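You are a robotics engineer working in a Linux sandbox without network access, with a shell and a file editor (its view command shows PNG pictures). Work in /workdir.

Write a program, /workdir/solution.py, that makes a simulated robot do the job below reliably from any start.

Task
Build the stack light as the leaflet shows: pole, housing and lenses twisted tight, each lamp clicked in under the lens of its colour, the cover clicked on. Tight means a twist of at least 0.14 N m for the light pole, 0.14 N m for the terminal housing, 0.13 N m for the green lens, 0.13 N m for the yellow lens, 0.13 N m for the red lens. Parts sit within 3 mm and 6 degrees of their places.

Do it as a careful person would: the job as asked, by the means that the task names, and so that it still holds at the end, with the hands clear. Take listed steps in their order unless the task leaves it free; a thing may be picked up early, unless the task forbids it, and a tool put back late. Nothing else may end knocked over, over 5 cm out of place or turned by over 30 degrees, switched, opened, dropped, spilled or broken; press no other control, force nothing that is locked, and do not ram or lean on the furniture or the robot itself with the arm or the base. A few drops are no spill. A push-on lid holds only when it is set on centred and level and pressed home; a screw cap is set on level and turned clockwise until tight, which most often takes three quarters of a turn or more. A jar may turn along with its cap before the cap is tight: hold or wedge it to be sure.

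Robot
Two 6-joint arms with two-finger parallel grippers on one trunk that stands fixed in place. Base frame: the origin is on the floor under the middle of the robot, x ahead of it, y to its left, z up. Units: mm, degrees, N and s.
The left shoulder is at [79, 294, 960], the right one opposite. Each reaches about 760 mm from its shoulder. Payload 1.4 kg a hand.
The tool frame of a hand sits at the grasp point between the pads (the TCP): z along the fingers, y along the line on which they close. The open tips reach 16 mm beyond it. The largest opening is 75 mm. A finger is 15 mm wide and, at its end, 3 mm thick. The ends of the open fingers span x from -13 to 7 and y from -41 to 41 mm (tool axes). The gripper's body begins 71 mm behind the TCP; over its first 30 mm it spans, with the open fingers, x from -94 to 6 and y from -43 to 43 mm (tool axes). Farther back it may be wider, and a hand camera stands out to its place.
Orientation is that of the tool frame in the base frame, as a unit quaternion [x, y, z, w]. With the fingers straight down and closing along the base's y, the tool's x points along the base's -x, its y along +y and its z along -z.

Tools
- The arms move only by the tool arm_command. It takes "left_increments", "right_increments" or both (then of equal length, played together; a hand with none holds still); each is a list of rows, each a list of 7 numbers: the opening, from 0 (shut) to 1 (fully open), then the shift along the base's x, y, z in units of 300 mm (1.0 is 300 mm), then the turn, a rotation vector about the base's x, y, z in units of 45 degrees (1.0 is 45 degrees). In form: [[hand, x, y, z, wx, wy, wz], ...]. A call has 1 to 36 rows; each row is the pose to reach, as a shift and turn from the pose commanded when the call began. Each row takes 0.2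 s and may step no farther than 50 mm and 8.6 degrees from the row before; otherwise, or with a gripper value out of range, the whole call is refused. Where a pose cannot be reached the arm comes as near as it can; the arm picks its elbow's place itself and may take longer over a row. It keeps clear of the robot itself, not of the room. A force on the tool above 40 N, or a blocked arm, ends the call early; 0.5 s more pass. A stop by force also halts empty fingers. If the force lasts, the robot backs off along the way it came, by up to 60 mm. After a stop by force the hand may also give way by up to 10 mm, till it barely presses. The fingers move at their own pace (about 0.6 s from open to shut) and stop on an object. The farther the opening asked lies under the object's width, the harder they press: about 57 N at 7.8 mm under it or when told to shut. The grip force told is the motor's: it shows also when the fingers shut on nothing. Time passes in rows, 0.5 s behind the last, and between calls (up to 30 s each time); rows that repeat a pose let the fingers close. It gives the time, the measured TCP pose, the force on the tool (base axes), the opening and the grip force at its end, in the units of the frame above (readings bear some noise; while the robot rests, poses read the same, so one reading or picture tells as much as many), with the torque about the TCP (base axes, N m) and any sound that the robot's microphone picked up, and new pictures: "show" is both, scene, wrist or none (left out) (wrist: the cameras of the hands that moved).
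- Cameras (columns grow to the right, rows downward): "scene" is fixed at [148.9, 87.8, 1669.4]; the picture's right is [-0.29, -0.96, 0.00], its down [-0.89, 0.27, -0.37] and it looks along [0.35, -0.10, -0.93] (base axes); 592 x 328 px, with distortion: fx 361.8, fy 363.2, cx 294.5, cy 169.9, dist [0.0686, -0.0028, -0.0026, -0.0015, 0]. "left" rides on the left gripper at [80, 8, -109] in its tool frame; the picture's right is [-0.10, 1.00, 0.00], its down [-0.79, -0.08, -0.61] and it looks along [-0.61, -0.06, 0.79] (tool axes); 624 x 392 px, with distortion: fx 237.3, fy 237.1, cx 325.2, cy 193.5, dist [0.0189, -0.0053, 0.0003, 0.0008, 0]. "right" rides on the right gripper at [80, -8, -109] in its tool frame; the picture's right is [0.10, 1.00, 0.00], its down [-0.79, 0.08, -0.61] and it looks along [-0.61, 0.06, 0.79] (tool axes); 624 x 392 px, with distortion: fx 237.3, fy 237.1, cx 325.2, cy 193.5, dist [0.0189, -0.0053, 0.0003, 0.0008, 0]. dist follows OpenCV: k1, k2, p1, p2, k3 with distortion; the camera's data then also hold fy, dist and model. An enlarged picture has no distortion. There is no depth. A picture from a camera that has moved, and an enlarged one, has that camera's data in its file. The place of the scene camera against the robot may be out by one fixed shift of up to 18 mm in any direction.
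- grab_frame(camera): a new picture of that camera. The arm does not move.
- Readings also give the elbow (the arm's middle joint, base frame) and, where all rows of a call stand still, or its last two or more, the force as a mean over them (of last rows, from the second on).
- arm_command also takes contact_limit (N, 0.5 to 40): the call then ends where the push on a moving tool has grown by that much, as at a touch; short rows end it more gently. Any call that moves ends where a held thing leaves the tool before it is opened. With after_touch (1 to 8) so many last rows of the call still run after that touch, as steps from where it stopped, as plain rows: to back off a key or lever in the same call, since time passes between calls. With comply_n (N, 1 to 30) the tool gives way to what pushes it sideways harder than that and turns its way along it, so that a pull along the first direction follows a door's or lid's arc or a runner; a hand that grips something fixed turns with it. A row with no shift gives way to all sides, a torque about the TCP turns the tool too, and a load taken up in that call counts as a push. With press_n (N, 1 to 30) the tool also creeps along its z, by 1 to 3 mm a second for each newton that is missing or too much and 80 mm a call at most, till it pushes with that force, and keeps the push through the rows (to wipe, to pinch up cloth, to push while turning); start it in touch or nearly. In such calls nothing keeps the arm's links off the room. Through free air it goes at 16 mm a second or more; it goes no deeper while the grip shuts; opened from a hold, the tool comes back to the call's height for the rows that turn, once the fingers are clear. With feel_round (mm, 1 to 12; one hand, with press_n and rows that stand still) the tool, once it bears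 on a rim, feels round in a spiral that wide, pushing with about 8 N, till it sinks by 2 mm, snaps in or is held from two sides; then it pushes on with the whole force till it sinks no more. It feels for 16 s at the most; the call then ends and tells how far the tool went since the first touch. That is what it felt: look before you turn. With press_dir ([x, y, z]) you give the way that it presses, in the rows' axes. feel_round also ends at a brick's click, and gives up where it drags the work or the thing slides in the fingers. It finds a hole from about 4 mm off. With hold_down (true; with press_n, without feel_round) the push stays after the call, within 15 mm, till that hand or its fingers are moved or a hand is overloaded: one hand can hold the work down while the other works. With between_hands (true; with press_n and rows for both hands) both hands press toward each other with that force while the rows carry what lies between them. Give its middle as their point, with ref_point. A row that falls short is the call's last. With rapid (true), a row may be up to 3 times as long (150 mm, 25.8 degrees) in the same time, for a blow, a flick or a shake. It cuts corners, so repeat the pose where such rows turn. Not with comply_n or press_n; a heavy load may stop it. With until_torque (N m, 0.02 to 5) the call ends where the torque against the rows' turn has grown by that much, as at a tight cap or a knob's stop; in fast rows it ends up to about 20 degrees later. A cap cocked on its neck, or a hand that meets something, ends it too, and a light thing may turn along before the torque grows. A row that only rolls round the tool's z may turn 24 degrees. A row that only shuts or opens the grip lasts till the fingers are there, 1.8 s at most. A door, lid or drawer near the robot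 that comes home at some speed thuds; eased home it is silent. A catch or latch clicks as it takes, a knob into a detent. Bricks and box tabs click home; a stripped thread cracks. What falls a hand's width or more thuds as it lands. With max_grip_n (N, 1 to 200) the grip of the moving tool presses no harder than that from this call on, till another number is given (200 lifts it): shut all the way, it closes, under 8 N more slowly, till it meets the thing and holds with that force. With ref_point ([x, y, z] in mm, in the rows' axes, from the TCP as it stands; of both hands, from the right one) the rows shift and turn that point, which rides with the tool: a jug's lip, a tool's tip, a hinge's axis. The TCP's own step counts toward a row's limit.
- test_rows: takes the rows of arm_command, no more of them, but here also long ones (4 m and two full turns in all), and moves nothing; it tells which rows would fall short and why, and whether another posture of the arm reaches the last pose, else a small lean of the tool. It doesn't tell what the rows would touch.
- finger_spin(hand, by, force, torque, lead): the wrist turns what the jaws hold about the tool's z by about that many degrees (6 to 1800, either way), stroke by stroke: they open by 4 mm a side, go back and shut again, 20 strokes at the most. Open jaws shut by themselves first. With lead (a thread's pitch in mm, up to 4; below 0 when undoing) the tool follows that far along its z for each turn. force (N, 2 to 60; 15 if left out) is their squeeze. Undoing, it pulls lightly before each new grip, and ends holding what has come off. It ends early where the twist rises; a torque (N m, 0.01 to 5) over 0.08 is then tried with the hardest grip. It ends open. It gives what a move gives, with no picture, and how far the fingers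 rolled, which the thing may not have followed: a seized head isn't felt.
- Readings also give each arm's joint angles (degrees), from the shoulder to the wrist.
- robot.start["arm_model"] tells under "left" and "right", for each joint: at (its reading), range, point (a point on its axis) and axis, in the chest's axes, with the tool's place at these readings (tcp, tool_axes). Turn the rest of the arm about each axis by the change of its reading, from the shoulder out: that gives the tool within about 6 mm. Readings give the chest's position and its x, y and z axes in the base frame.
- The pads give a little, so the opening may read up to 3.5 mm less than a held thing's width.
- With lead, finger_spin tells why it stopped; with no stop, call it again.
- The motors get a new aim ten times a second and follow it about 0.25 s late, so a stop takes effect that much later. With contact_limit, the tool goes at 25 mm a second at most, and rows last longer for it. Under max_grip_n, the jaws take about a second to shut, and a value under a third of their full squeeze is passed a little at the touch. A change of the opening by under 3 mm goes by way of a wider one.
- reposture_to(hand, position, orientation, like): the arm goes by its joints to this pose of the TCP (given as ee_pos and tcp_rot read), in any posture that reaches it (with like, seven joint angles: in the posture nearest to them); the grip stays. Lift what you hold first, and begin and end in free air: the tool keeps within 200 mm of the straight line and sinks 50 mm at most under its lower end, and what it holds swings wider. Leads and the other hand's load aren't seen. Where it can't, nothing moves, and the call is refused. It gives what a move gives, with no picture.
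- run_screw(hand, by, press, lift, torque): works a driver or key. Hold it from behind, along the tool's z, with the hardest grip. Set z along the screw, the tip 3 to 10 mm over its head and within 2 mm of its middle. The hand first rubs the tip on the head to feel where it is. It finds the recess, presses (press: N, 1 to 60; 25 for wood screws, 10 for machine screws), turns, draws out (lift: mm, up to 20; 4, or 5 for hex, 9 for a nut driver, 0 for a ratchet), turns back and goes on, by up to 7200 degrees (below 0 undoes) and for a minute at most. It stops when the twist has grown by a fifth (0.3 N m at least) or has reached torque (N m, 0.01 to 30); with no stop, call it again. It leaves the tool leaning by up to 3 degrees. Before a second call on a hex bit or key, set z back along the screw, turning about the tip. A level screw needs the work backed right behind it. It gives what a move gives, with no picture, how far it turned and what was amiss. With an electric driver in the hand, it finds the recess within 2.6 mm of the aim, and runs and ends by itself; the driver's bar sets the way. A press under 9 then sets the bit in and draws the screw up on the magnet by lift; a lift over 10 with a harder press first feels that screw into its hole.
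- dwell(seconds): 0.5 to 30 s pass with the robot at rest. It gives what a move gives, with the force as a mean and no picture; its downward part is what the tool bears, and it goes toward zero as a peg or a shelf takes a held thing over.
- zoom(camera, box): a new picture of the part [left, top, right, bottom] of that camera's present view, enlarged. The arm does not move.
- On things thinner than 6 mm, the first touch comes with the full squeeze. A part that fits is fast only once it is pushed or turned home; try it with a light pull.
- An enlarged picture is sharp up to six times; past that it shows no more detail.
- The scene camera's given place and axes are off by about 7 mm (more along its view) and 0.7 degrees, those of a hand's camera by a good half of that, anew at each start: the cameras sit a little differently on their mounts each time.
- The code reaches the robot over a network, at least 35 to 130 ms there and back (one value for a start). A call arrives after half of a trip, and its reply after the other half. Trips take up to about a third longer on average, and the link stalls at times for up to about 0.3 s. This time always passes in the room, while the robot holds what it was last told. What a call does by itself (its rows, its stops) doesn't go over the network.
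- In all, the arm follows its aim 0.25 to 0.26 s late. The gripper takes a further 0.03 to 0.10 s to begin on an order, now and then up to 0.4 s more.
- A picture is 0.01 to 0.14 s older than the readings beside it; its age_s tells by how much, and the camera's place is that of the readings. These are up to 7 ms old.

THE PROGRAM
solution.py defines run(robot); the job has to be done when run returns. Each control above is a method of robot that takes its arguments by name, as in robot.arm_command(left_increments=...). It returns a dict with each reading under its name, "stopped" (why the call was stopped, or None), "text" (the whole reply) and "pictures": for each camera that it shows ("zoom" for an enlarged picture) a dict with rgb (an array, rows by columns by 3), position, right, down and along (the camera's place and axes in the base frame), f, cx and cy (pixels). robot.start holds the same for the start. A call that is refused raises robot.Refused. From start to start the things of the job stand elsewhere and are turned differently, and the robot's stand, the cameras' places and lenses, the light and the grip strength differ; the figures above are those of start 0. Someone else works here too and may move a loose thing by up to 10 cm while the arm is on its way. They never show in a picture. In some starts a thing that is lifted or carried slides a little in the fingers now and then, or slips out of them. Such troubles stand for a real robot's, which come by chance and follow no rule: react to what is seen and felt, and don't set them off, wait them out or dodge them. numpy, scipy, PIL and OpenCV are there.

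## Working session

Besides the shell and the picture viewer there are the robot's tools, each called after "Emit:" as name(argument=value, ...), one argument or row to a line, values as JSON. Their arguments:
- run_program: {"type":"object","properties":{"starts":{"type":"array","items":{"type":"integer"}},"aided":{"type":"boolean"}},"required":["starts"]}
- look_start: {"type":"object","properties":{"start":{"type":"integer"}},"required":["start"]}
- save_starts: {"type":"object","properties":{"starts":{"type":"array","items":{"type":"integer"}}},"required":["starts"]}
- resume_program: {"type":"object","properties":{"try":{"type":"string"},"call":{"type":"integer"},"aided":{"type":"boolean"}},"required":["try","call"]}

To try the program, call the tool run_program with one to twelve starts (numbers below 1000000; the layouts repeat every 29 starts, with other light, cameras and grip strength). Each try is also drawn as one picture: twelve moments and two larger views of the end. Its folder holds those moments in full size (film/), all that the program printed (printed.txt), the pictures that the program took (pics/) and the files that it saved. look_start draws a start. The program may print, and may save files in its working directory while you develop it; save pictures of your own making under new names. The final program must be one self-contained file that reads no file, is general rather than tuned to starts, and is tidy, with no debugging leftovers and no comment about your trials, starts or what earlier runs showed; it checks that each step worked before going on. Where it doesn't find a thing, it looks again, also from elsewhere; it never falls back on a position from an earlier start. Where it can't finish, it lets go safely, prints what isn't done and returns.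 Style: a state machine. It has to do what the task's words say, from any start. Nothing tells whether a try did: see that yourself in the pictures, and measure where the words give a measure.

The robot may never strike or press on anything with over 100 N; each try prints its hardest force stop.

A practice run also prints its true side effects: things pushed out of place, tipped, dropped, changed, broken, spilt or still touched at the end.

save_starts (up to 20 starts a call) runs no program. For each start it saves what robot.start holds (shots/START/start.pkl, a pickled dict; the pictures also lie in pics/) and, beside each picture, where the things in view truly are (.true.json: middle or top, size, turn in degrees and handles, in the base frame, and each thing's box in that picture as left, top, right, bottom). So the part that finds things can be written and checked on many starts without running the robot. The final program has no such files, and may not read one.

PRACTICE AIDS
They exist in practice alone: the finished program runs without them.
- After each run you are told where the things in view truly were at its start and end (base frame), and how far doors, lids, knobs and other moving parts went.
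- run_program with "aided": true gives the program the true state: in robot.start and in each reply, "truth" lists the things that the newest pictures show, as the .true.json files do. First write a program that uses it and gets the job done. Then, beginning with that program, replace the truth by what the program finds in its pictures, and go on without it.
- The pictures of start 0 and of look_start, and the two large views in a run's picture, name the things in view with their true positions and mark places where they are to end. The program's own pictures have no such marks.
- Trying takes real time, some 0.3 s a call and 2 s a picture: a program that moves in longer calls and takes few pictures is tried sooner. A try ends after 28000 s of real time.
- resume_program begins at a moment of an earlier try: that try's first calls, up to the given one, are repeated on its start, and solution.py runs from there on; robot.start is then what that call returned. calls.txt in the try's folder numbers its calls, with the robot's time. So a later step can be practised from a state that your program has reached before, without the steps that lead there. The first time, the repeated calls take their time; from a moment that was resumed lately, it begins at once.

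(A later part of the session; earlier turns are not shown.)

View /workdir/dev/v.png

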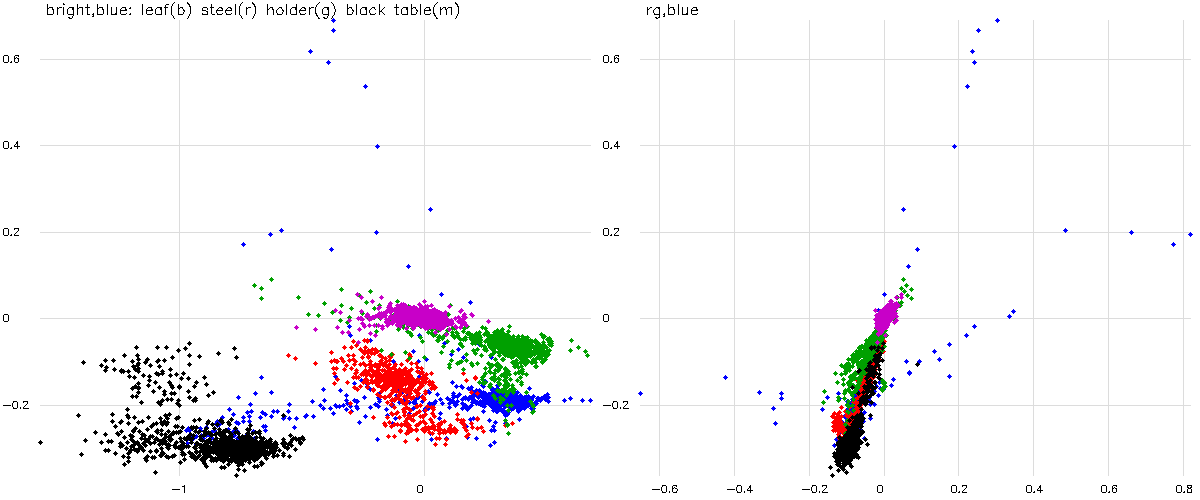

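```bash
cd /workdir; ls; wc -l src/* dev/*.py exp/*.py; cat b.sh; cat src/a_geom.py
```

```text
__pycache__
b.sh
dev
exp
pics
runs
shots
solution.py
src
start0
  148 src/a_geom.py
  248 src/b_vision.py
  184 src/c_arm.py
  212 src/d_rig.py
   28 dev/cal1.py
   23 dev/cal2.py
   24 dev/cal3.py
   17 dev/cal4.py
   52 dev/dbg.py
   24 dev/fing.py
   44 dev/fing2.py
   25 dev/kin0.py
   30 dev/lay.py
   15 dev/off.py
    7 dev/ov.py
   88 dev/prof.py
   14 dev/proj0.py
   19 dev/reach.py
   20 dev/sheet.py
   22 dev/t1.py
   13 dev/t2.py
   16 dev/t3.py
   15 dev/t4.py
   17 dev/t5.py
   26 dev/t6.py
   21 dev/u.py
   85 exp/base.py
   19 exp/e1.py
   25 exp/e2.py
   20 exp/e3.py
   20 exp/e4.py
   10 exp/e5.py
   28 exp/e6.py
   27 exp/e7.py
   20 exp/e8.py
   14 exp/e9.py
   76 exp/h.py
   96 exp/vis0.py
 1792 total
#!/bin/bash
# usage: b.sh exp/file.py ... -> development build
cd /workdir; cat src/[a-d]_*.py dev/dbg.py "$@" > solution.py; python3 -m py_compile solution.py
"""Builds the stack light with two arms.

Units are mm, degrees, N and N m. A pose is a 4 x 4 matrix in the base frame.
"""
import itertools

import cv2
import numpy as np
from scipy.spatial import ConvexHull
from scipy.spatial.transform import Rotation

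# ---------------------------------------------------------------- geometry

UP = np.array([0.0, 0.0, 1.0])
SIDE = {"left": 1, "right": -1}


def rot(vector):
    """The rotation matrix of a rotation vector."""
    return cv2.Rodrigues(np.radians(np.array(vector, float)))[0]


def rotvec(matrix):
    return np.degrees(Rotation.from_matrix(matrix[:3, :3]).as_rotvec())


def pose(matrix, place):
    out = np.eye(4)
    out[:3, :3], out[:3, 3] = matrix, place
    return out


def inverse(frame):
    return pose(frame[:3, :3].T, -frame[:3, :3].T @ frame[:3, 3])


def apply(frame, points):
    return np.asarray(points) @ frame[:3, :3].T + frame[:3, 3]


def shifted(frame, shift):
    return pose(frame[:3, :3], frame[:3, 3] + shift)


def turned(frame, vector, about):
    """The pose turned by a rotation vector about a point."""
    turn = rot(vector)
    return pose(turn, about - turn @ about) @ frame


def unit(vector):
    return vector / (np.linalg.norm(vector, axis=-1, keepdims=True) + 1e-12)


def turn_between(a, b):
    """The shortest rotation vector that takes direction a to direction b."""
    normal = np.cross(a, b)
    return unit(normal) * np.degrees(np.arctan2(np.linalg.norm(normal), a @ b))


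def heading(vector):
    return np.degrees(np.arctan2(vector[1], vector[0]))


def level(angle):
    """The level unit vector with this heading."""
    return np.array([np.cos(np.radians(angle)), np.sin(np.radians(angle)), 0.0])


def wrap(angle):
    return (angle + 180) % 360 - 180


def attitude(yaw, tilt):
    """Tool axes with level jaws, the fingers leaning from straight down toward the heading yaw."""
    return rot([0, 0, yaw]) @ rot([0, 180 - tilt, 0])


def box(xs, ys, zs):
    return np.array(list(itertools.product(xs, ys, zs)), float)


# -------------------------------------------------------------- kinematics

REST_ANGLES = np.array([0.0, 0, 90, 0, 90, 0])


class Chain:
    """The six joints of one arm, taken from the robot's own arm model."""

    def __init__(self, start, hand):
        model = start["arm_model"][hand]
        chest = pose(np.array(start["chest axes"]).T, start["chest position"])
        joints = [i for i, (low, high) in enumerate(model["range"]) if high > low]
        self.low, self.high = np.array(model["range"])[joints].T
        points, axes, moved = [], [], chest
        for i, rest in zip(joints, REST_ANGLES):
            point, axis = np.array(model["point"][i]), unit(np.array(model["axis"][i]))
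            points.append(apply(moved, point))
            axes.append(moved[:3, :3] @ axis)
            moved = moved @ turned(np.eye(4), axis * (rest - model["at"][i]), point)
        self.points, self.axes = np.array(points), np.round(axes)
        tool = moved @ pose(np.array(model["tool_axes"]).T, model["tcp"])
        self.tool = pose(np.round(tool[:3, :3]), tool[:3, 3])

    def frames(self, q):
        """How each link has moved from its place at the rest angles."""
        out, moved = [], np.eye(4)
        for point, axis, angle in zip(self.points, self.axes, q - REST_ANGLES):
            turn = rot(axis * angle)
            moved = moved @ pose(turn, point - turn @ point)
            out.append(moved)
        return out

    def forward(self, q):
        return self.frames(q)[-1] @ self.tool

    def torques(self, q, force, at, moment=(0, 0, 0)):
        """The joint torques that exert a force at a point, and a moment."""
        return np.array([(np.cross(at - apply(frame, point), force) / 1000 + moment) @ frame[:3, :3] @ axis
                         for frame, point, axis in zip(self.frames(q), self.points, self.axes)])

    def solve(self, tool):
        """The elbow-up joint angles for a tool pose, whatever their limits; None if out of reach."""
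        base, shoulder, elbow, pitch, yaw, roll = self.points
        link = tool @ inverse(self.tool)
        wrist = apply(link, [yaw[0], yaw[1], roll[2]]) - base
        swing = heading(wrist)
        turn = rot([0, 0, -swing]) @ link[:3, :3]
        dip = np.arctan2(-turn[2, 0], turn[0, 0])
        sideways = np.degrees(np.arcsin(np.clip(turn[1, 0], -1, 1)))
        spin = np.degrees(np.arctan2(-turn[1, 2], turn[1, 1]))
        out = np.hypot(*wrist[:2]) - (shoulder - base)[0] - (yaw - pitch)[0] * np.cos(dip)
        high = wrist[2] - (shoulder - base)[2] + (yaw - pitch)[0] * np.sin(dip)
        upper, fore, span = np.linalg.norm(elbow - shoulder), np.linalg.norm(pitch - elbow), np.hypot(out, high)
        if not abs(upper - fore) < span < upper + fore:
            return None
        bend = np.arccos((span ** 2 - upper ** 2 - fore ** 2) / (2 * upper * fore))
        lean = np.degrees(np.arctan2(out, high) - np.arctan2(fore * np.sin(bend), upper + fore * np.cos(bend)))
        fold = np.degrees(bend + np.arcsin((pitch - elbow)[2] / fore))
        return np.array([swing * self.axes[0, 2], lean, fold, np.degrees(dip) + 90 - lean - fold,
                         90 + sideways * self.axes[4, 2], spin * self.axes[5, 0]])

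    def room(self, q):
        """How many degrees the posture has left to the nearest joint limit or to a straight elbow."""
        if q is None:
            return -np.inf
        return min((q - self.low).min(), (self.high - q).min(), q[2] - 20)
```

```bash
cd /workdir; cat src/b_vision.py
```

```text
# ------------------------------------------------------------------ shapes

TABLE_Z = 740.0
TABLE, BLACK, HOLE, STEEL, BEIGE, GREEN, YELLOW, RED, UNKNOWN = range(9)
COLOURS = np.array([[160, 148, 122], [48, 48, 50], [12, 12, 12], [160, 160, 162], [150, 140, 120],
                    [30, 105, 60], [205, 150, 20], [150, 32, 30], [0, 0, 0]], float)
TINTS = {"green": GREEN, "yellow": YELLOW, "red": RED}


def stud(z, face):
    return [(5.8, z, face), (5.8, z + 7, STEEL), (5, z + 7, STEEL), (5, z + 9, STEEL), (0, z + 9, STEEL)]


def neck(z):
    return [(25, z, BLACK), (21.4, z, BLACK), (21.4, z + 4.4, BLACK), (20.2, z + 6, BLACK),
            (5.6, z + 6, BLACK), (0, z + 6, HOLE)]


def lamp_profile(tint):
    return [(5.1, 0, BEIGE), (5.1, 9, BEIGE), (8, 9, BEIGE), (8, 12, BEIGE), (8, 27, tint),
            (6.3, 30.8, tint), (4.1, 32.7, tint), (2.2, 33.6, tint), (0, 34, tint)]


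# Every part is a solid of revolution: rows of radius, height and the material up to that corner.
PROFILES = {
    "foot": [(45, 0, BLACK), (45, 9, BLACK), (42, 12, BLACK), (17, 12, BLACK), (17, 19, BLACK),
             (16, 20, BLACK)] + stud(20, BLACK),
    "pole": [(12.5, 0, STEEL), (12.5, 50, STEEL)] + stud(50, STEEL),
    "housing": [(25, 0, BLACK)] + neck(34),
    "cover": [(25, 0, BLACK), (25, 14, BLACK), (24.2, 15, BLACK), (0, 15, BLACK)],
    **{name + " lamp": lamp_profile(tint) for name, tint in TINTS.items()},
    **{name + " lens": [(25, 0, tint), (25, 40, tint)] + neck(46) for name, tint in TINTS.items()},
}

# A finger in tool axes, with y counted outward from its pad: its outline, and two hulls that fill it.
FINGER_OUTLINE = np.array([(-35, 0.7, -18.8), (-6.7, -0.2, 15), (5.3, 0, 16.4), (7.4, 2, 14.1),
                           (8.6, 6.2, -14.7), (9.2, 20.1, -49.4)])
FINGER_WAIST = [(8.6, 6.2, -14.7), (8.6, 0.3, -14.7), (-31.6, 0.6, -14.7), (-31.6, 6.2, -14.7)]
FINGER_HULLS = [np.array(FINGER_WAIST + [(-6.7, -0.2, 15), (-6.7, 2, 15), (5.3, 0, 16.4), (7.4, 2, 14.1)]),
                np.array(FINGER_WAIST + [(9.3, 22, -53), (10, 24, -72), (10, 1, -72), (-80, 1, -72),
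                                         (-80, 24, -72)])]
PALM = box((-94, 11), (-45, 45), (-135, -64))


def nominal_mount(hand):
    """Where a hand's camera is meant to sit in the tool frame."""
    side = SIDE[hand]
    return pose(rot([0, 0, 90 + 5.6 * side]) @ rot([-37.75, 0, 0]), [80.2, 7.85 * side, -109])


def hand_hulls(opening):
    """Convex point sets that make up a gripper, in tool axes."""
    return [PALM] + [(hull + [0, opening / 2, 0]) * [1, side, 1] for hull in FINGER_HULLS for side in (-1, 1)]


# ------------------------------------------------------------------ vision


def tones(rgb):
    """Log brightness and two log colour ratios, which shading hardly changes."""
    log = np.log(np.asarray(rgb, np.float32) + 20)
    return np.stack([log.mean(-1), 1.5 * (log[..., 0] - log[..., 1]),
                     1.5 * (log[..., :2].mean(-1) - log[..., 2])], -1)


TONES = tones(COLOURS)


def sample(image, pixels, method=cv2.INTER_LINEAR):
    pixels = pixels.astype(np.float32)
    return cv2.remap(image, pixels[..., 0], pixels[..., 1], method, borderMode=cv2.BORDER_REPLICATE)


class View:
    """A picture without distortion, with its pinhole model."""

    def __init__(self, rgb, focal, centre):
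        self.rgb, self.focal, self.centre = rgb, focal, centre
        self.size = np.array(rgb.shape[1::-1])
        self.tones = tones(cv2.GaussianBlur(rgb.astype(np.float32), (0, 0), 0.8))
        self.light = cv2.GaussianBlur((rgb.astype(np.float32) / 255) ** 2.2, (0, 0), 0.6)

    @classmethod
    def of(cls, picture):
        rgb, focal, cx, cy = picture["rgb"], picture["f"], picture["cx"], picture["cy"]
        if picture.get("dist") is not None:
            real, ideal = (np.array([[focal, 0, cx], [0, fy, cy], [0, 0, 1]]) for fy in (picture["fy"], focal))
            grid = cv2.initUndistortRectifyMap(real, np.array(picture["dist"]), None, ideal, rgb.shape[1::-1],
                                               cv2.CV_32FC2)[0]
            rgb = sample(rgb, grid, cv2.INTER_CUBIC)
        return cls(rgb, focal, np.array([cx, cy]) - 0.5)

    def halved(self):
        small = cv2.resize(self.rgb, None, fx=0.5, fy=0.5, interpolation=cv2.INTER_AREA)
        return View(small, self.focal / 2, (self.centre - 0.5) / 2)

    def pixels(self, points):
        return points[..., :2] / points[..., 2:] * self.focal + self.centre

    def rays(self, pixels):
        return np.concatenate([(pixels - self.centre) / self.focal, np.ones(pixels.shape[:-1] + (1,))], -1)

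    def contains(self, pixels, margin=5):
        return (pixels > margin).all(-1) & (pixels < self.size - 1 - margin).all(-1)


def hit_solid(profile, base, axis, rays):
    """The depth at which rays from the origin meet a solid of revolution, and the material there."""
    depth, material = np.full(len(rays), np.inf), np.zeros(len(rays), int)
    radius, height = profile[:, :2].max(0)
    middle, length = base + axis * height / 2, (rays * rays).sum(1)
    near = middle @ middle - (rays @ middle) ** 2 / length < radius ** 2 + height ** 2 / 4 + 1
    if near.any():
        z0, dz = -base @ axis, (rays[near] @ axis)[:, None]
        a, b, c = length[near, None] - dz ** 2, -(rays[near] @ base)[:, None] - z0 * dz, base @ base - z0 ** 2
        (r1, h1), (r2, h2) = profile[:-1, :2].T, profile[1:, :2].T
        with np.errstate(all="ignore"):
            slope = (r2 - r1) / (h2 - h1)
            r0 = r1 + slope * (z0 - h1)
            qa, qb, qc = a - (slope * dz) ** 2, b - r0 * slope * dz, c - r0 ** 2
            t = np.where(h1 == h2, (h1 - z0) / dz, (-qb - np.sqrt(qb * qb - qa * qc)) / qa)
            z, r = z0 + t * dz, np.sqrt(a * t * t + 2 * b * t + c)
            met = np.where(h1 == h2, (r - r1) * (r - r2) <= 0, (z >= h1) & (z <= h2)) & (t > 0)
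        t = np.where(met, t, np.inf)
        depth[near], material[near] = t.min(1), profile[1:, 2][t.argmin(1)]
    return depth, material


def hit_hull(planes, rays):
    """The depth at which rays from the origin meet a convex body."""
    slope = rays @ planes[:, :3].T
    with np.errstate(all="ignore"):
        t = -planes[:, 3] / slope
    enter, leave = np.where(slope < 0, t, 0).max(1), np.where(slope > 0, t, np.inf).min(1)
    return np.where(enter < leave, enter, np.inf)


def contours(profile, base, axis, step):
    """Points and tangents of a solid's silhouette and colour borders, as seen from the origin."""
    height = -base @ axis
    toward = -base - height * axis
    distance, e1 = np.linalg.norm(toward), unit(toward)
    e2 = np.cross(axis, e1)
    run = np.diff(profile[:, :2], axis=0)
    offset = -run[:, 1] * profile[:-1, 0] - run[:, 0] * (height - profile[:-1, 1])
    points, tangents = [], []
    for i, (radius, z, material) in enumerate(profile[1:-1], 1):
        angle = np.linspace(-np.pi, np.pi, int(2 * np.pi * radius / step) + 4, endpoint=False)
        below, above = (run[k, 1] * distance * np.cos(angle) + offset[k] > 0 for k in (i - 1, i))
        angle = angle[(below != above) | (below & (material != profile[i + 1, 2]))][:, None]
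        points.append(base + axis * z + radius * (np.cos(angle) * e1 + np.sin(angle) * e2))
        tangents.append(np.cos(angle) * e2 - np.sin(angle) * e1)
        count = int(np.hypot(*run[i]) / step + 0.7)
        if count and abs(offset[i]) < run[i, 1] * distance:
            cosine = -offset[i] / (run[i, 1] * distance)
            along = profile[i, :2] + run[i] * (np.arange(count)[:, None] + 0.5) / count
            for side in (-1, 1):
                out = cosine * e1 + side * np.sqrt(1 - cosine ** 2) * e2
                points.append(base + along[:, 1:] * axis + along[:, :1] * out)
                tangents.append(np.tile(run[i, 0] * out + run[i, 1] * axis, (count, 1)))
    return np.vstack(points), np.vstack(tangents)


class Edges:
    """Points on model edges with their pixels and normals, and the change of tone expected across each."""

    def __init__(self, view, points, tangents):
        keep = (points[:, 2] > 20) & view.contains(view.pixels(points))
        self.view, self.points, self.pixels = view, points[keep], view.pixels(points[keep])
        self.normals = unit(1e3 * (view.pixels(self.points + 1e-3 * tangents[keep]) - self.pixels)[:, ::-1] * [1, -1])
        self.change = np.tile(TONES[TABLE] - TONES[BLACK], (len(self.points), 1))

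    def __len__(self):
        return len(self.points)

    def keep(self, chosen):
        self.points, self.pixels = self.points[chosen], self.pixels[chosen]
        self.normals, self.change = self.normals[chosen], self.change[chosen]

    def slopes(self):
        """How far each edge moves along its normal when its point moves."""
        sink = -(self.normals * self.points[:, :2]).sum(1) / self.points[:, 2]
        return np.c_[self.normals, sink] * self.view.focal / self.points[:, 2:]

    @staticmethod
    def merit(steps, change):
        """How well steps of tone agree with the expected change; between pale things, hue counts most."""
        stress = np.where(abs(change[:, :1]) < 0.25, [0.25, 1, 1], 1)
        steps, change = steps * stress, change * stress
        size = np.linalg.norm(change, axis=1)
        along = (steps * change).sum(2) / size
        return np.tanh(1.8 * along / size) * np.clip(along / (np.linalg.norm(steps, axis=2) + 0.02), 0, 1)

    def support(self, shifts):
        """For each shift of the whole outline, how well it lies on fitting edges."""
        some = slice(0, None, 1 + len(self) // 150)
        pixels, across = self.pixels[some] + shifts[:, None], 1.5 * self.normals[some]
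        steps = sample(self.view.tones, pixels + across) - sample(self.view.tones, pixels - across)
        return self.merit(steps, self.change[some]).mean(1)

    def locate(self, reach):
        """How far along its normal each edge really lies, and how much to trust that (0 if not found)."""
        places = np.arange(-reach - 3, reach + 3.01, 0.5)
        line = self.pixels[:, None] + self.normals[:, None] * places[:, None]
        rows, tone = np.arange(len(self)), sample(self.view.tones, line).swapaxes(0, 1)
        merit = self.merit(tone[9:-3] - tone[3:-9], self.change).T
        best = (merit * np.exp(-0.5 * (places[6:-6] / (reach + 1)) ** 2)).argmax(1)
        light = sample(self.view.light, line, cv2.INTER_CUBIC)[rows[:, None], best[:, None] + np.arange(13)]
        before, after = light[:, 2], light[:, 10]
        rise = ((light[:, 2:] - light[:, :-2]) * (after - before)[:, None]).sum(2)
        peak = rise[:, 1:-1].argmax(1) + 1
        a, b, c = rise[rows, peak - 1], rise[rows, peak], rise[rows, peak + 1]
        glare = 0.2 * (after - before).sum(1) / ((after + before).sum(1) + 1e-3)
        offset = places[best + peak + 1] + 0.25 * (a - c) / np.minimum(a - 2 * b + c, -1e-12) + glare
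        found = (merit[rows, best] > 0.2) & (b >= a) & (b >= c)
        contrast = merit[rows, best] * np.linalg.norm(self.change, axis=1)
        return np.where(found, offset, 0), found * np.clip(contrast / 0.6, 0.2, 1)


class Scene:
    """Solids of revolution (profile, base, axis) and convex bodies (points, material) before a camera."""

    def __init__(self, solids, bodies):
        self.solids = solids
        self.bodies = [(ConvexHull(points).equations, material) for points, material in bodies]

    def cast(self, rays):
        """The depth and material of what each ray meets first."""
        depth, material = np.full(len(rays), np.inf), np.full(len(rays), TABLE)
        hits = [hit_solid(*solid, rays) for solid in self.solids]
        for hit, kind in hits + [(hit_hull(planes, rays), kind) for planes, kind in self.bodies]:
            material = np.where(hit < depth, kind, material)
            depth = np.minimum(hit, depth)
        return depth, material

    def edges(self, view, solid):
        """The edges of a solid that should show clearly in the view."""
        profile, base, axis = solid
        edges = Edges(view, *contours(profile, base, axis, 2.5 * max(base[2], 80) / view.focal))
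        if len(edges):
            across = edges.pixels + edges.normals * np.array([-2, -0.15, 0.15, 2])[:, None, None]
            depth, kind = (part.reshape(4, -1) for part in self.cast(view.rays(across).reshape(-1, 3)))
            edges.change = TONES[kind[2]] - TONES[kind[1]]
            edges.keep((abs(depth[1:3].min(0) - edges.points[:, 2]) < 5) & (kind[0] == kind[1]) & (kind[2] == kind[3])
                       & (kind != UNKNOWN).all(0) & (np.linalg.norm(edges.change, axis=1) > 0.15))
        return edges
```

```bash
cd /workdir; cat src/c_arm.py
```

```text
# -------------------------------------------------------------------- arms

FULL_OPENING = 75.0
STIFFNESS = np.array([1.4, 1.4, 1.4, 0.175, 0.175, 0.175])  # N m for each degree that a joint lags
STICTION = np.array([0.45, 1.6, 1.0, 1.05, 0.85, 0.8])  # degrees of lag before a joint follows
PLAY = np.array([0.15, 0, 0, 0.15, 0.15, 0.1])  # degrees of backlash each way
SHAKE = STICTION * [1, 1, -1, 1, 1, 1]
LINK_MASSES = [(1, 1.47, (80, 1092)), (2, 0.98, (203, 1254)), (3, 0.47, (399, 1323)), (4, 0.4, (434, 1284)),
               (5, 0.7, (465, 1284))]


class Belief:
    """A Gaussian estimate of named blocks of numbers."""

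    def __init__(self):
        self.mean, self.cov, self.slots = np.zeros(0), np.zeros((0, 0)), {}

    def __getitem__(self, name):
        return self.mean[self.slots[name]]

    def reset(self, name, value, spread):
        """Start a block afresh; spread is one deviation for each number, or a matrix of them in columns."""
        if name not in self.slots:
            self.slots[name] = slice(len(self.mean), len(self.mean) + len(value))
            self.mean, self.cov = np.pad(self.mean, (0, len(value))), np.pad(self.cov, (0, len(value)))
        self.fade(name, 0.0)
        self.mean[self.slots[name]] = value
        self.loosen(name, spread)

    def fade(self, name, share):
        slot = self.slots[name]
        self.mean[slot] *= share
        self.cov[:, slot] *= share
        self.cov.T[:, slot] *= share

    def loosen(self, name, spread):
        spread = np.diag(spread) if np.ndim(spread) == 1 else np.asarray(spread)
        self.cov[self.slots[name], self.slots[name]] += spread @ spread.T

    def slopes(self, function):
        """The derivative of a function that reads this belief."""
        now, columns = function(), []
        for i in range(len(self.mean)):
            self.mean[i] += 1e-4
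            columns.append((function() - now) / 1e-4)
            self.mean[i] -= 1e-4
        return np.array(columns).T


class Arm:
    """One arm: its readings, the estimate of where it truly is, and motion that allows for its soft joints."""

    def __init__(self, rig, hand, chain):
        self.rig, self.hand, self.chain, self.belief = rig, hand, chain, rig.belief
        self.belief.reset((hand, "offset"), np.zeros(6), [1.0, 1.5, 1.5, 2, 2, 2])
        self.belief.reset((hand, "gain"), np.zeros(6), np.full(6, 0.5))
        self.belief.reset((hand, "flex"), [0.1, 0.1, 0.1, 0.8, 0.6, 0.5], [0.05, 0.08, 0.1, 0.4, 0.4, 0.4])
        self.belief.reset((hand, "slack"), np.zeros(6), np.full(6, 0.15))
        self.belief.reset((hand, "mount"), np.zeros(6), [2.5, 2.5, 5, 0.3, 0.3, 0.3])
        self.q = self.load = self.force = self.torque = self.opening = None
        self.play, self.droop = np.zeros(6), np.array([0, 0.3, 0.25, 0, 0, 0])
        self.read(rig.reading)
        self.aim = self.q.copy()
        self.grip, self.press = self.opening, 0.0

    def read(self, reply):
        """Take in the readings of a reply."""
        def value(name):
            return np.array(reply[f"{self.hand}_{name}"], float)
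        q = np.delete(value("joint angles"), 2)
        at = self.chain.forward(q)[:3, 3]
        slope = np.radians([self.chain.torques(q, force, at) for force in 1000 * np.eye(3)])
        q += slope.T @ np.linalg.solve(slope @ slope.T + 4 * np.eye(3), value("ee_pos") - at)
        if self.q is not None:
            self.play = np.clip(self.play - 0.6 * (q - self.q), -PLAY, PLAY)
            share = np.exp(-abs(q - self.q) / 4 - abs(q - self.q).max() / 40)
            self.belief.fade((self.hand, "slack"), share)
            self.belief.loosen((self.hand, "slack"), 0.15 * np.sqrt(1 - share ** 2))
        self.q, self.load = q, self.weight(q)
        self.force, self.torque, self.opening = value("contact_force"), value("wrist_torque"), float(value("opening"))
        if np.linalg.norm(self.force) > 4:
            self.load += self.chain.torques(q, self.force, at, self.torque)

    def weight(self, q):
        """The torques of the arm's own weight on its joints."""
        frames, total = self.chain.frames(q), np.zeros(6)
        for link, mass, (x, z) in LINK_MASSES:
            middle = apply(frames[link], [x, self.chain.points[0, 1], z])
            total[:link + 1] += self.chain.torques(q, -9.81 * mass * UP, middle)[:link + 1]
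        return total

    def error(self, q, load):
        """How far the joints truly stand from the readings q."""
        offset, gain, flex, slack = (self.belief[self.hand, name] for name in ("offset", "gain", "flex", "slack"))
        return (offset + slack + self.play + gain * np.radians(q - [25, 35, 70, 60, 90, 0])
                + flex * (load - [0, 10, 5, 0, 0, 0]))

    def tool(self):
        """Where the tool truly is."""
        return self.chain.forward(self.q + self.error(self.q, self.load))

    def mount(self):
        change = self.belief[self.hand, "mount"]
        return nominal_mount(self.hand) @ pose(rot(change[3:]), change[:3])

    def camera(self):
        return self.tool() @ self.mount()

    def angles(self, tool):
        """The joint readings at which the tool truly has this pose; None if out of reach."""
        q = self.chain.solve(tool)
        if q is None:
            return None
        guess = q - self.error(self.q, self.load)
        return q - self.error(guess, self.weight(guess))

    def bearing(self, place):
        return heading(np.asarray(place)[:2] - self.chain.points[0, :2])

    def send(self, aims, **options):
        """Give the motors these joint aims, one a row; returns why the robot stopped early, if it did."""
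        rows = []
        for aim in aims:
            aim = np.clip(aim, np.maximum(self.chain.low + 0.5, [-360, -360, 16, -360, -360, -360]), self.chain.high - 0.5)
            last = rows[-1] if rows else self.aim
            step = inverse(self.chain.forward(last)) @ self.chain.forward(aim)
            count = 1 + int(max(np.linalg.norm(step[:3, 3]) / 46, np.linalg.norm(rotvec(step)) / 8))
            rows += list(np.linspace(last, aim, count + 1)[1:])
        for first in range(0, len(rows), 36):
            start, increments = self.chain.forward(self.aim), []
            for self.aim in rows[first:first + 36]:
                goal = self.chain.forward(self.aim)
                increments.append(np.r_[self.grip / FULL_OPENING, (goal - start)[:3, 3] / 300,
                                        rotvec(goal @ inverse(start)) / 45].tolist())
            stopped = self.rig.call("arm_command", **{self.hand + "_increments": increments}, **options)["stopped"]
            if stopped:
                return stopped
        return None

    def bracing(self, q, press):
        """How far the aims must lie beyond the posture q for the tool to press down with this force."""
        return self.chain.torques(q, -press * UP, self.chain.forward(q)[:3, 3]) / STIFFNESS

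    def follow(self, path, **options):
        """Run through joint postures, one a row, leading each joint by what its friction would make it lag."""
        aims, last = [], self.q
        lead = np.clip(self.aim + self.droop - self.q - self.bracing(self.q, self.press), -STICTION, STICTION)
        for q in path:
            lead = np.clip(lead + 4 * (q - last), -0.9 * STICTION, 0.9 * STICTION)
            aims.append(q + lead - self.droop + self.bracing(q, self.press))
            last = q
        return self.send(aims + aims[-1:], **options)

    def bear(self, press):
        """Change the downward push where the tool stands."""
        steps = np.linspace(self.press, press, 3 + int(abs(press - self.press) / 4))[1:]
        self.press = press
        return self.send([self.q - self.droop + self.bracing(self.q, step) for step in steps])

    def line(self, goal, speed):
        """Postures along the straight way to a pose, at speed mm a row with gentle ends."""
        end = self.angles(goal)
        start, stop = self.chain.forward(self.q)[:3, 3], self.chain.forward(end)[:3, 3]
        count = 2 + int(max(np.linalg.norm(stop - start) / speed, abs(end - self.q).max() / 5))
        shares = (1 - np.cos(np.linspace(0, np.pi, count + 1)[1:])) / 2
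        return [self.chain.solve(pose(self.chain.forward(self.q + (end - self.q) * s)[:3, :3], start + (stop - start) * s))
                for s in shares]

    def move(self, goal, speed=25):
        return self.follow(self.line(goal, speed))

    def settle(self, goal):
        """Come to rest exactly at a nearby pose: a fading shake of the aims lets the joints slip free."""
        q = self.angles(goal)
        sizes = np.linspace(1.45, 0.6, 8)
        self.send([q - self.droop + SHAKE * size * (-1) ** k for k, size in enumerate(sizes) for _ in range(2)]
                  + [q - self.droop])
        self.droop += 0.7 * np.clip(self.q - q, -0.5, 0.5)

    def set_grip(self, opening, force=200):
        self.grip = opening
        return self.send([self.aim] * 3, max_grip_n=force)
```

```bash
cd /workdir; cat src/d_rig.py
```

```text
# ------------------------------------------------------- parts and sensing


class Part:
    """A part of the kit. Its holder is None on the table, the arm that grips it, or the part it sits on."""

    def __init__(self, name):
        self.name, self.kind = name, name.split()[-1]
        self.profile = np.array([(0, 0, 0)] + PROFILES[name], float)
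        self.radius, self.height = self.profile[:, :2].max(0)
        self.found, self.holder = False, None


def trace(*args): pass


class Rig:
    """The robot together with all that is known of it and of the parts."""

    def __init__(self, robot):
        self.robot, self.reading, self.belief = robot, robot.start, Belief()
        self.arms = {hand: Arm(self, hand, Chain(robot.start, hand)) for hand in SIDE}
        self.parts = {name: Part(name) for name in PROFILES}

    def call(self, control, **arguments):
        reply = getattr(self.robot, control)(**arguments)
        if "left_ee_pos" in reply:
            self.reading = reply
            for arm in self.arms.values():
                arm.read(reply)
        return reply

    def other(self, arm):
        return self.arms["right" if arm.hand == "left" else "left"]

    def frame(self, holder):
        """The frame in which a holder keeps its part."""
        if holder is None:
            return np.eye(4)
        if isinstance(holder, Arm):
            return holder.tool()
        base, axis = self.place(holder)
        return pose(rot(turn_between(UP, axis)), base)

    def place(self, part):
        """The middle of a part's underside, and its axis."""
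        frame, state = self.frame(part.holder), self.belief[part]
        return apply(frame, state[:3]), frame[:3, :3] @ unit(state[3:])

    def put(self, part, holder, base, axis, spread, lean):
        """Believe the part to be here, within spread mm along the holder's axes and lean degrees."""
        back = inverse(self.frame(holder))
        part.found, part.holder = True, holder
        self.belief.reset(part, np.r_[apply(back, base), back[:3, :3] @ axis], np.r_[spread, np.radians([lean] * 3)])

    def picture(self, arm, points=None):
        """A new view from a hand's camera, enlarged around some points if they are given."""
        if points is not None:
            whole = self.robot.start["pictures"][arm.hand]
            size = np.array(whole["rgb"].shape[1::-1])
            local = apply(inverse(arm.camera()), points)
            pixels = local[:, :2] / np.maximum(local[:, 2:], 1) * whole["f"] + [whole["cx"], whole["cy"]]
            half = size * max(((np.ptp(pixels, axis=0) + 16) / size).max(), 1 / 6) / 2
            if half[0] < 0.4 * size[0]:
                middle = np.clip((pixels.min(0) + pixels.max(0)) / 2, half, size - half)
                corners = [int(round(v)) for v in np.r_[middle - half, middle + half]]
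                return View.of(self.call("zoom", camera=arm.hand, box=corners)["pictures"]["zoom"])
        return View.of(self.call("grab_frame", camera=arm.hand)["pictures"][arm.hand])

    def bodies(self, arm):
        """Both grippers as seen from this arm's camera."""
        back = inverse(arm.camera())
        return [(apply(back @ each.tool(), hull), BLACK) for each in self.arms.values() for hull in hand_hulls(each.opening)]

    def seen_from(self, arm, parts):
        back = inverse(arm.camera())
        places = [self.place(part) for part in parts]
        return np.array([np.r_[apply(back, base), back[:3, :3] @ axis] for base, axis in places]).reshape(-1, 6)

    def observe(self, arm, view):
        """Fit the known parts to a view and learn from it; returns how well each part in sight matched (0 to 1)."""
        parts = [part for part in self.parts.values() if part.found]
        scene = Scene([], self.bodies(arm))
        for hand in self.arms:
            self.belief.loosen((hand, "slack"), np.full(6, 0.02))

        def outline(picture):
            scene.solids = [(part.profile, at[:3], at[3:]) for part, at in zip(parts, self.seen_from(arm, parts))]
            found = {}
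            for k, solid in enumerate(scene.solids):
                edges = scene.edges(picture, solid)
                if len(edges) >= 10:
                    slopes, lever, axis = edges.slopes(), edges.points - solid[1], solid[2]
                    found[k] = edges, np.c_[slopes, np.cross(np.cross(lever, slopes), axis)]
            return found

        scores = Fit(self.belief, lambda: self.seen_from(arm, parts).ravel(), outline).run(view)
        trace('observe', arm, view, outline, parts, scores)
        return {parts[k]: score for k, score in scores.items()}

    def observe_fingers(self, arm, view):
        """Learn where the camera sits on the hand from the outline of the open fingers."""
        def mount():
            return self.belief[arm.hand, "mount"].copy()

        def outline(picture):
            points, tangents = [], []
            for side in (-1, 1):
                corners = apply(inverse(arm.mount()), (FINGER_OUTLINE + [0, arm.opening / 2, 0]) * [1, side, 1])
                for a, b in zip(corners, corners[1:]):
                    count = 2 + int(np.linalg.norm(picture.pixels(b) - picture.pixels(a)) / 2.5)
                    points += list(np.linspace(a, b, 2 * count + 1)[1::2])
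                    tangents += [side * (b - a)] * count
            edges = Edges(picture, np.array(points), np.array(tangents))
            return {0: (edges, -np.c_[edges.slopes(), np.radians(np.cross(edges.points, edges.slopes()))])}

        return Fit(self.belief, mount, outline).run(view).get(0, 0)


class Fit:
    """One Kalman update of the belief from the edges in a view.

    state() gives six numbers for each thing in the view; outline(view) gives, by index, a thing's
    edges and how they move with its six numbers.
    """
    MATCH = 0.45

    def __init__(self, belief, state, outline):
        self.belief, self.outline, self.prior = belief, outline, belief.mean.copy()
        self.slopes = belief.slopes(state)
        self.link = belief.cov @ self.slopes.T
        self.spread = self.slopes @ self.link
        self.evidence = {}
        self.moved = self.gain = self.doubt = None
        self.solve()

    def solve(self):
        size = len(self.spread)
        weight, pull = np.zeros((size, size)), np.zeros(size)
        for k, (block, vector) in self.evidence.items():
            weight[6 * k:6 * k + 6, 6 * k:6 * k + 6], pull[6 * k:6 * k + 6] = block, vector
        shrink = np.linalg.inv(np.eye(size) + weight @ self.spread)
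        self.belief.mean = self.prior + self.link @ shrink @ pull
        self.moved, self.gain = (self.spread @ shrink @ pull).reshape(-1, 6), shrink @ weight
        self.doubt = self.spread - self.spread @ self.gain @ self.spread

    def weigh(self, k, edges, slopes, offsets, weights, bias):
        """Note the evidence of one outline, which as a whole may be swollen or shifted by about bias pixels."""
        swell = np.sign(edges.change[:, 0])
        design = np.c_[slopes, swell, edges.normals]
        normal = (design.T * weights) @ design + np.diag([0] * 6 + [bias ** -2] * 3)
        pull = (design.T * weights) @ offsets
        drop = normal[:6, 6:] @ np.linalg.inv(normal[6:, 6:])
        self.evidence[k] = normal[:6, :6] - drop @ normal[6:, :6], pull[:6] - drop @ pull[6:]

    def blur(self, k, slopes):
        """How many pixels a thing's edges may still be off."""
        doubt = self.doubt[6 * k:6 * k + 6, 6 * k:6 * k + 6]
        return np.sqrt(max(((slopes @ doubt) * slopes).sum(1).max(), 0))

    def catch(self, view):
        """Slide each uncertain outline over the view, clearest first; returns those that match nowhere."""
        missing, outlines = set(), self.outline(view)
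        for k in sorted(outlines, key=lambda k: -np.linalg.norm(outlines[k][0].change, axis=1).sum()):
            if k not in outlines or self.blur(k, outlines[k][1]) < 1.5:
                continue
            edges, slopes = outlines[k]
            blur = self.blur(k, slopes)
            span = np.arange(-int(min(3 * blur, 45)), int(min(3 * blur, 45)) + 1, 1.0)
            shifts = np.stack(np.meshgrid(span, span), -1).reshape(-1, 2)
            support = edges.support(shifts) - 0.015 * (shifts ** 2).sum(1) / blur ** 2
            if support.max() < 0.25:
                missing.add(k)
                continue
            offsets = edges.normals @ shifts[support.argmax()] + slopes @ self.moved[k]
            self.weigh(k, edges, slopes, offsets, np.full(len(edges), 1 / len(edges)), 1.0)
            self.solve()
            outlines = self.outline(view)
        return missing

    def refine(self, view, reach, skip):
        """Pull the outlines onto the edges within reach pixels; returns the share of each that then fits."""
        found = {}
        for k, (edges, slopes) in self.outline(view).items():
            offsets, trust = edges.locate(reach)
            found[k] = edges, slopes, offsets + slopes @ self.moved[k], trust
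        for scale in (reach / 2, reach / 3, reach / 4):
            self.evidence = {}
            for k, (edges, slopes, offsets, trust) in found.items():
                if k not in skip:
                    weights = trust ** 2 / (1 + ((offsets - slopes @ self.moved[k]) / scale) ** 2)
                    self.weigh(k, edges, slopes, offsets, weights * min(1, 100 / len(edges)) / (reach / 4) ** 2, 0.2)
            self.solve()
        scores = {}
        for k, (edges, slopes, offsets, trust) in found.items():
            fits = (trust > 0) & (abs(offsets - slopes @ self.moved[k]) < 1)
            scores[k] = np.average(fits, weights=np.minimum(np.linalg.norm(edges.change, axis=1), 0.7))
        return scores

    def run(self, view):
        views = [view]
        while views[0].focal > 420:
            views.insert(0, views[0].halved())
        skip = self.catch(views[0])
        for picture, reach in [(views[0], 5), (views[0], 4)] + [(each, 3) for each in views] + [(view, 2)]:
            scores = self.refine(picture, reach, skip)
        scores = self.refine(view, 2, {k for k, score in scores.items() if score < self.MATCH})
        self.belief.cov -= self.link @ self.gain @ self.link.T
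        self.belief.cov = (self.belief.cov + self.belief.cov.T) / 2
        return scores
```

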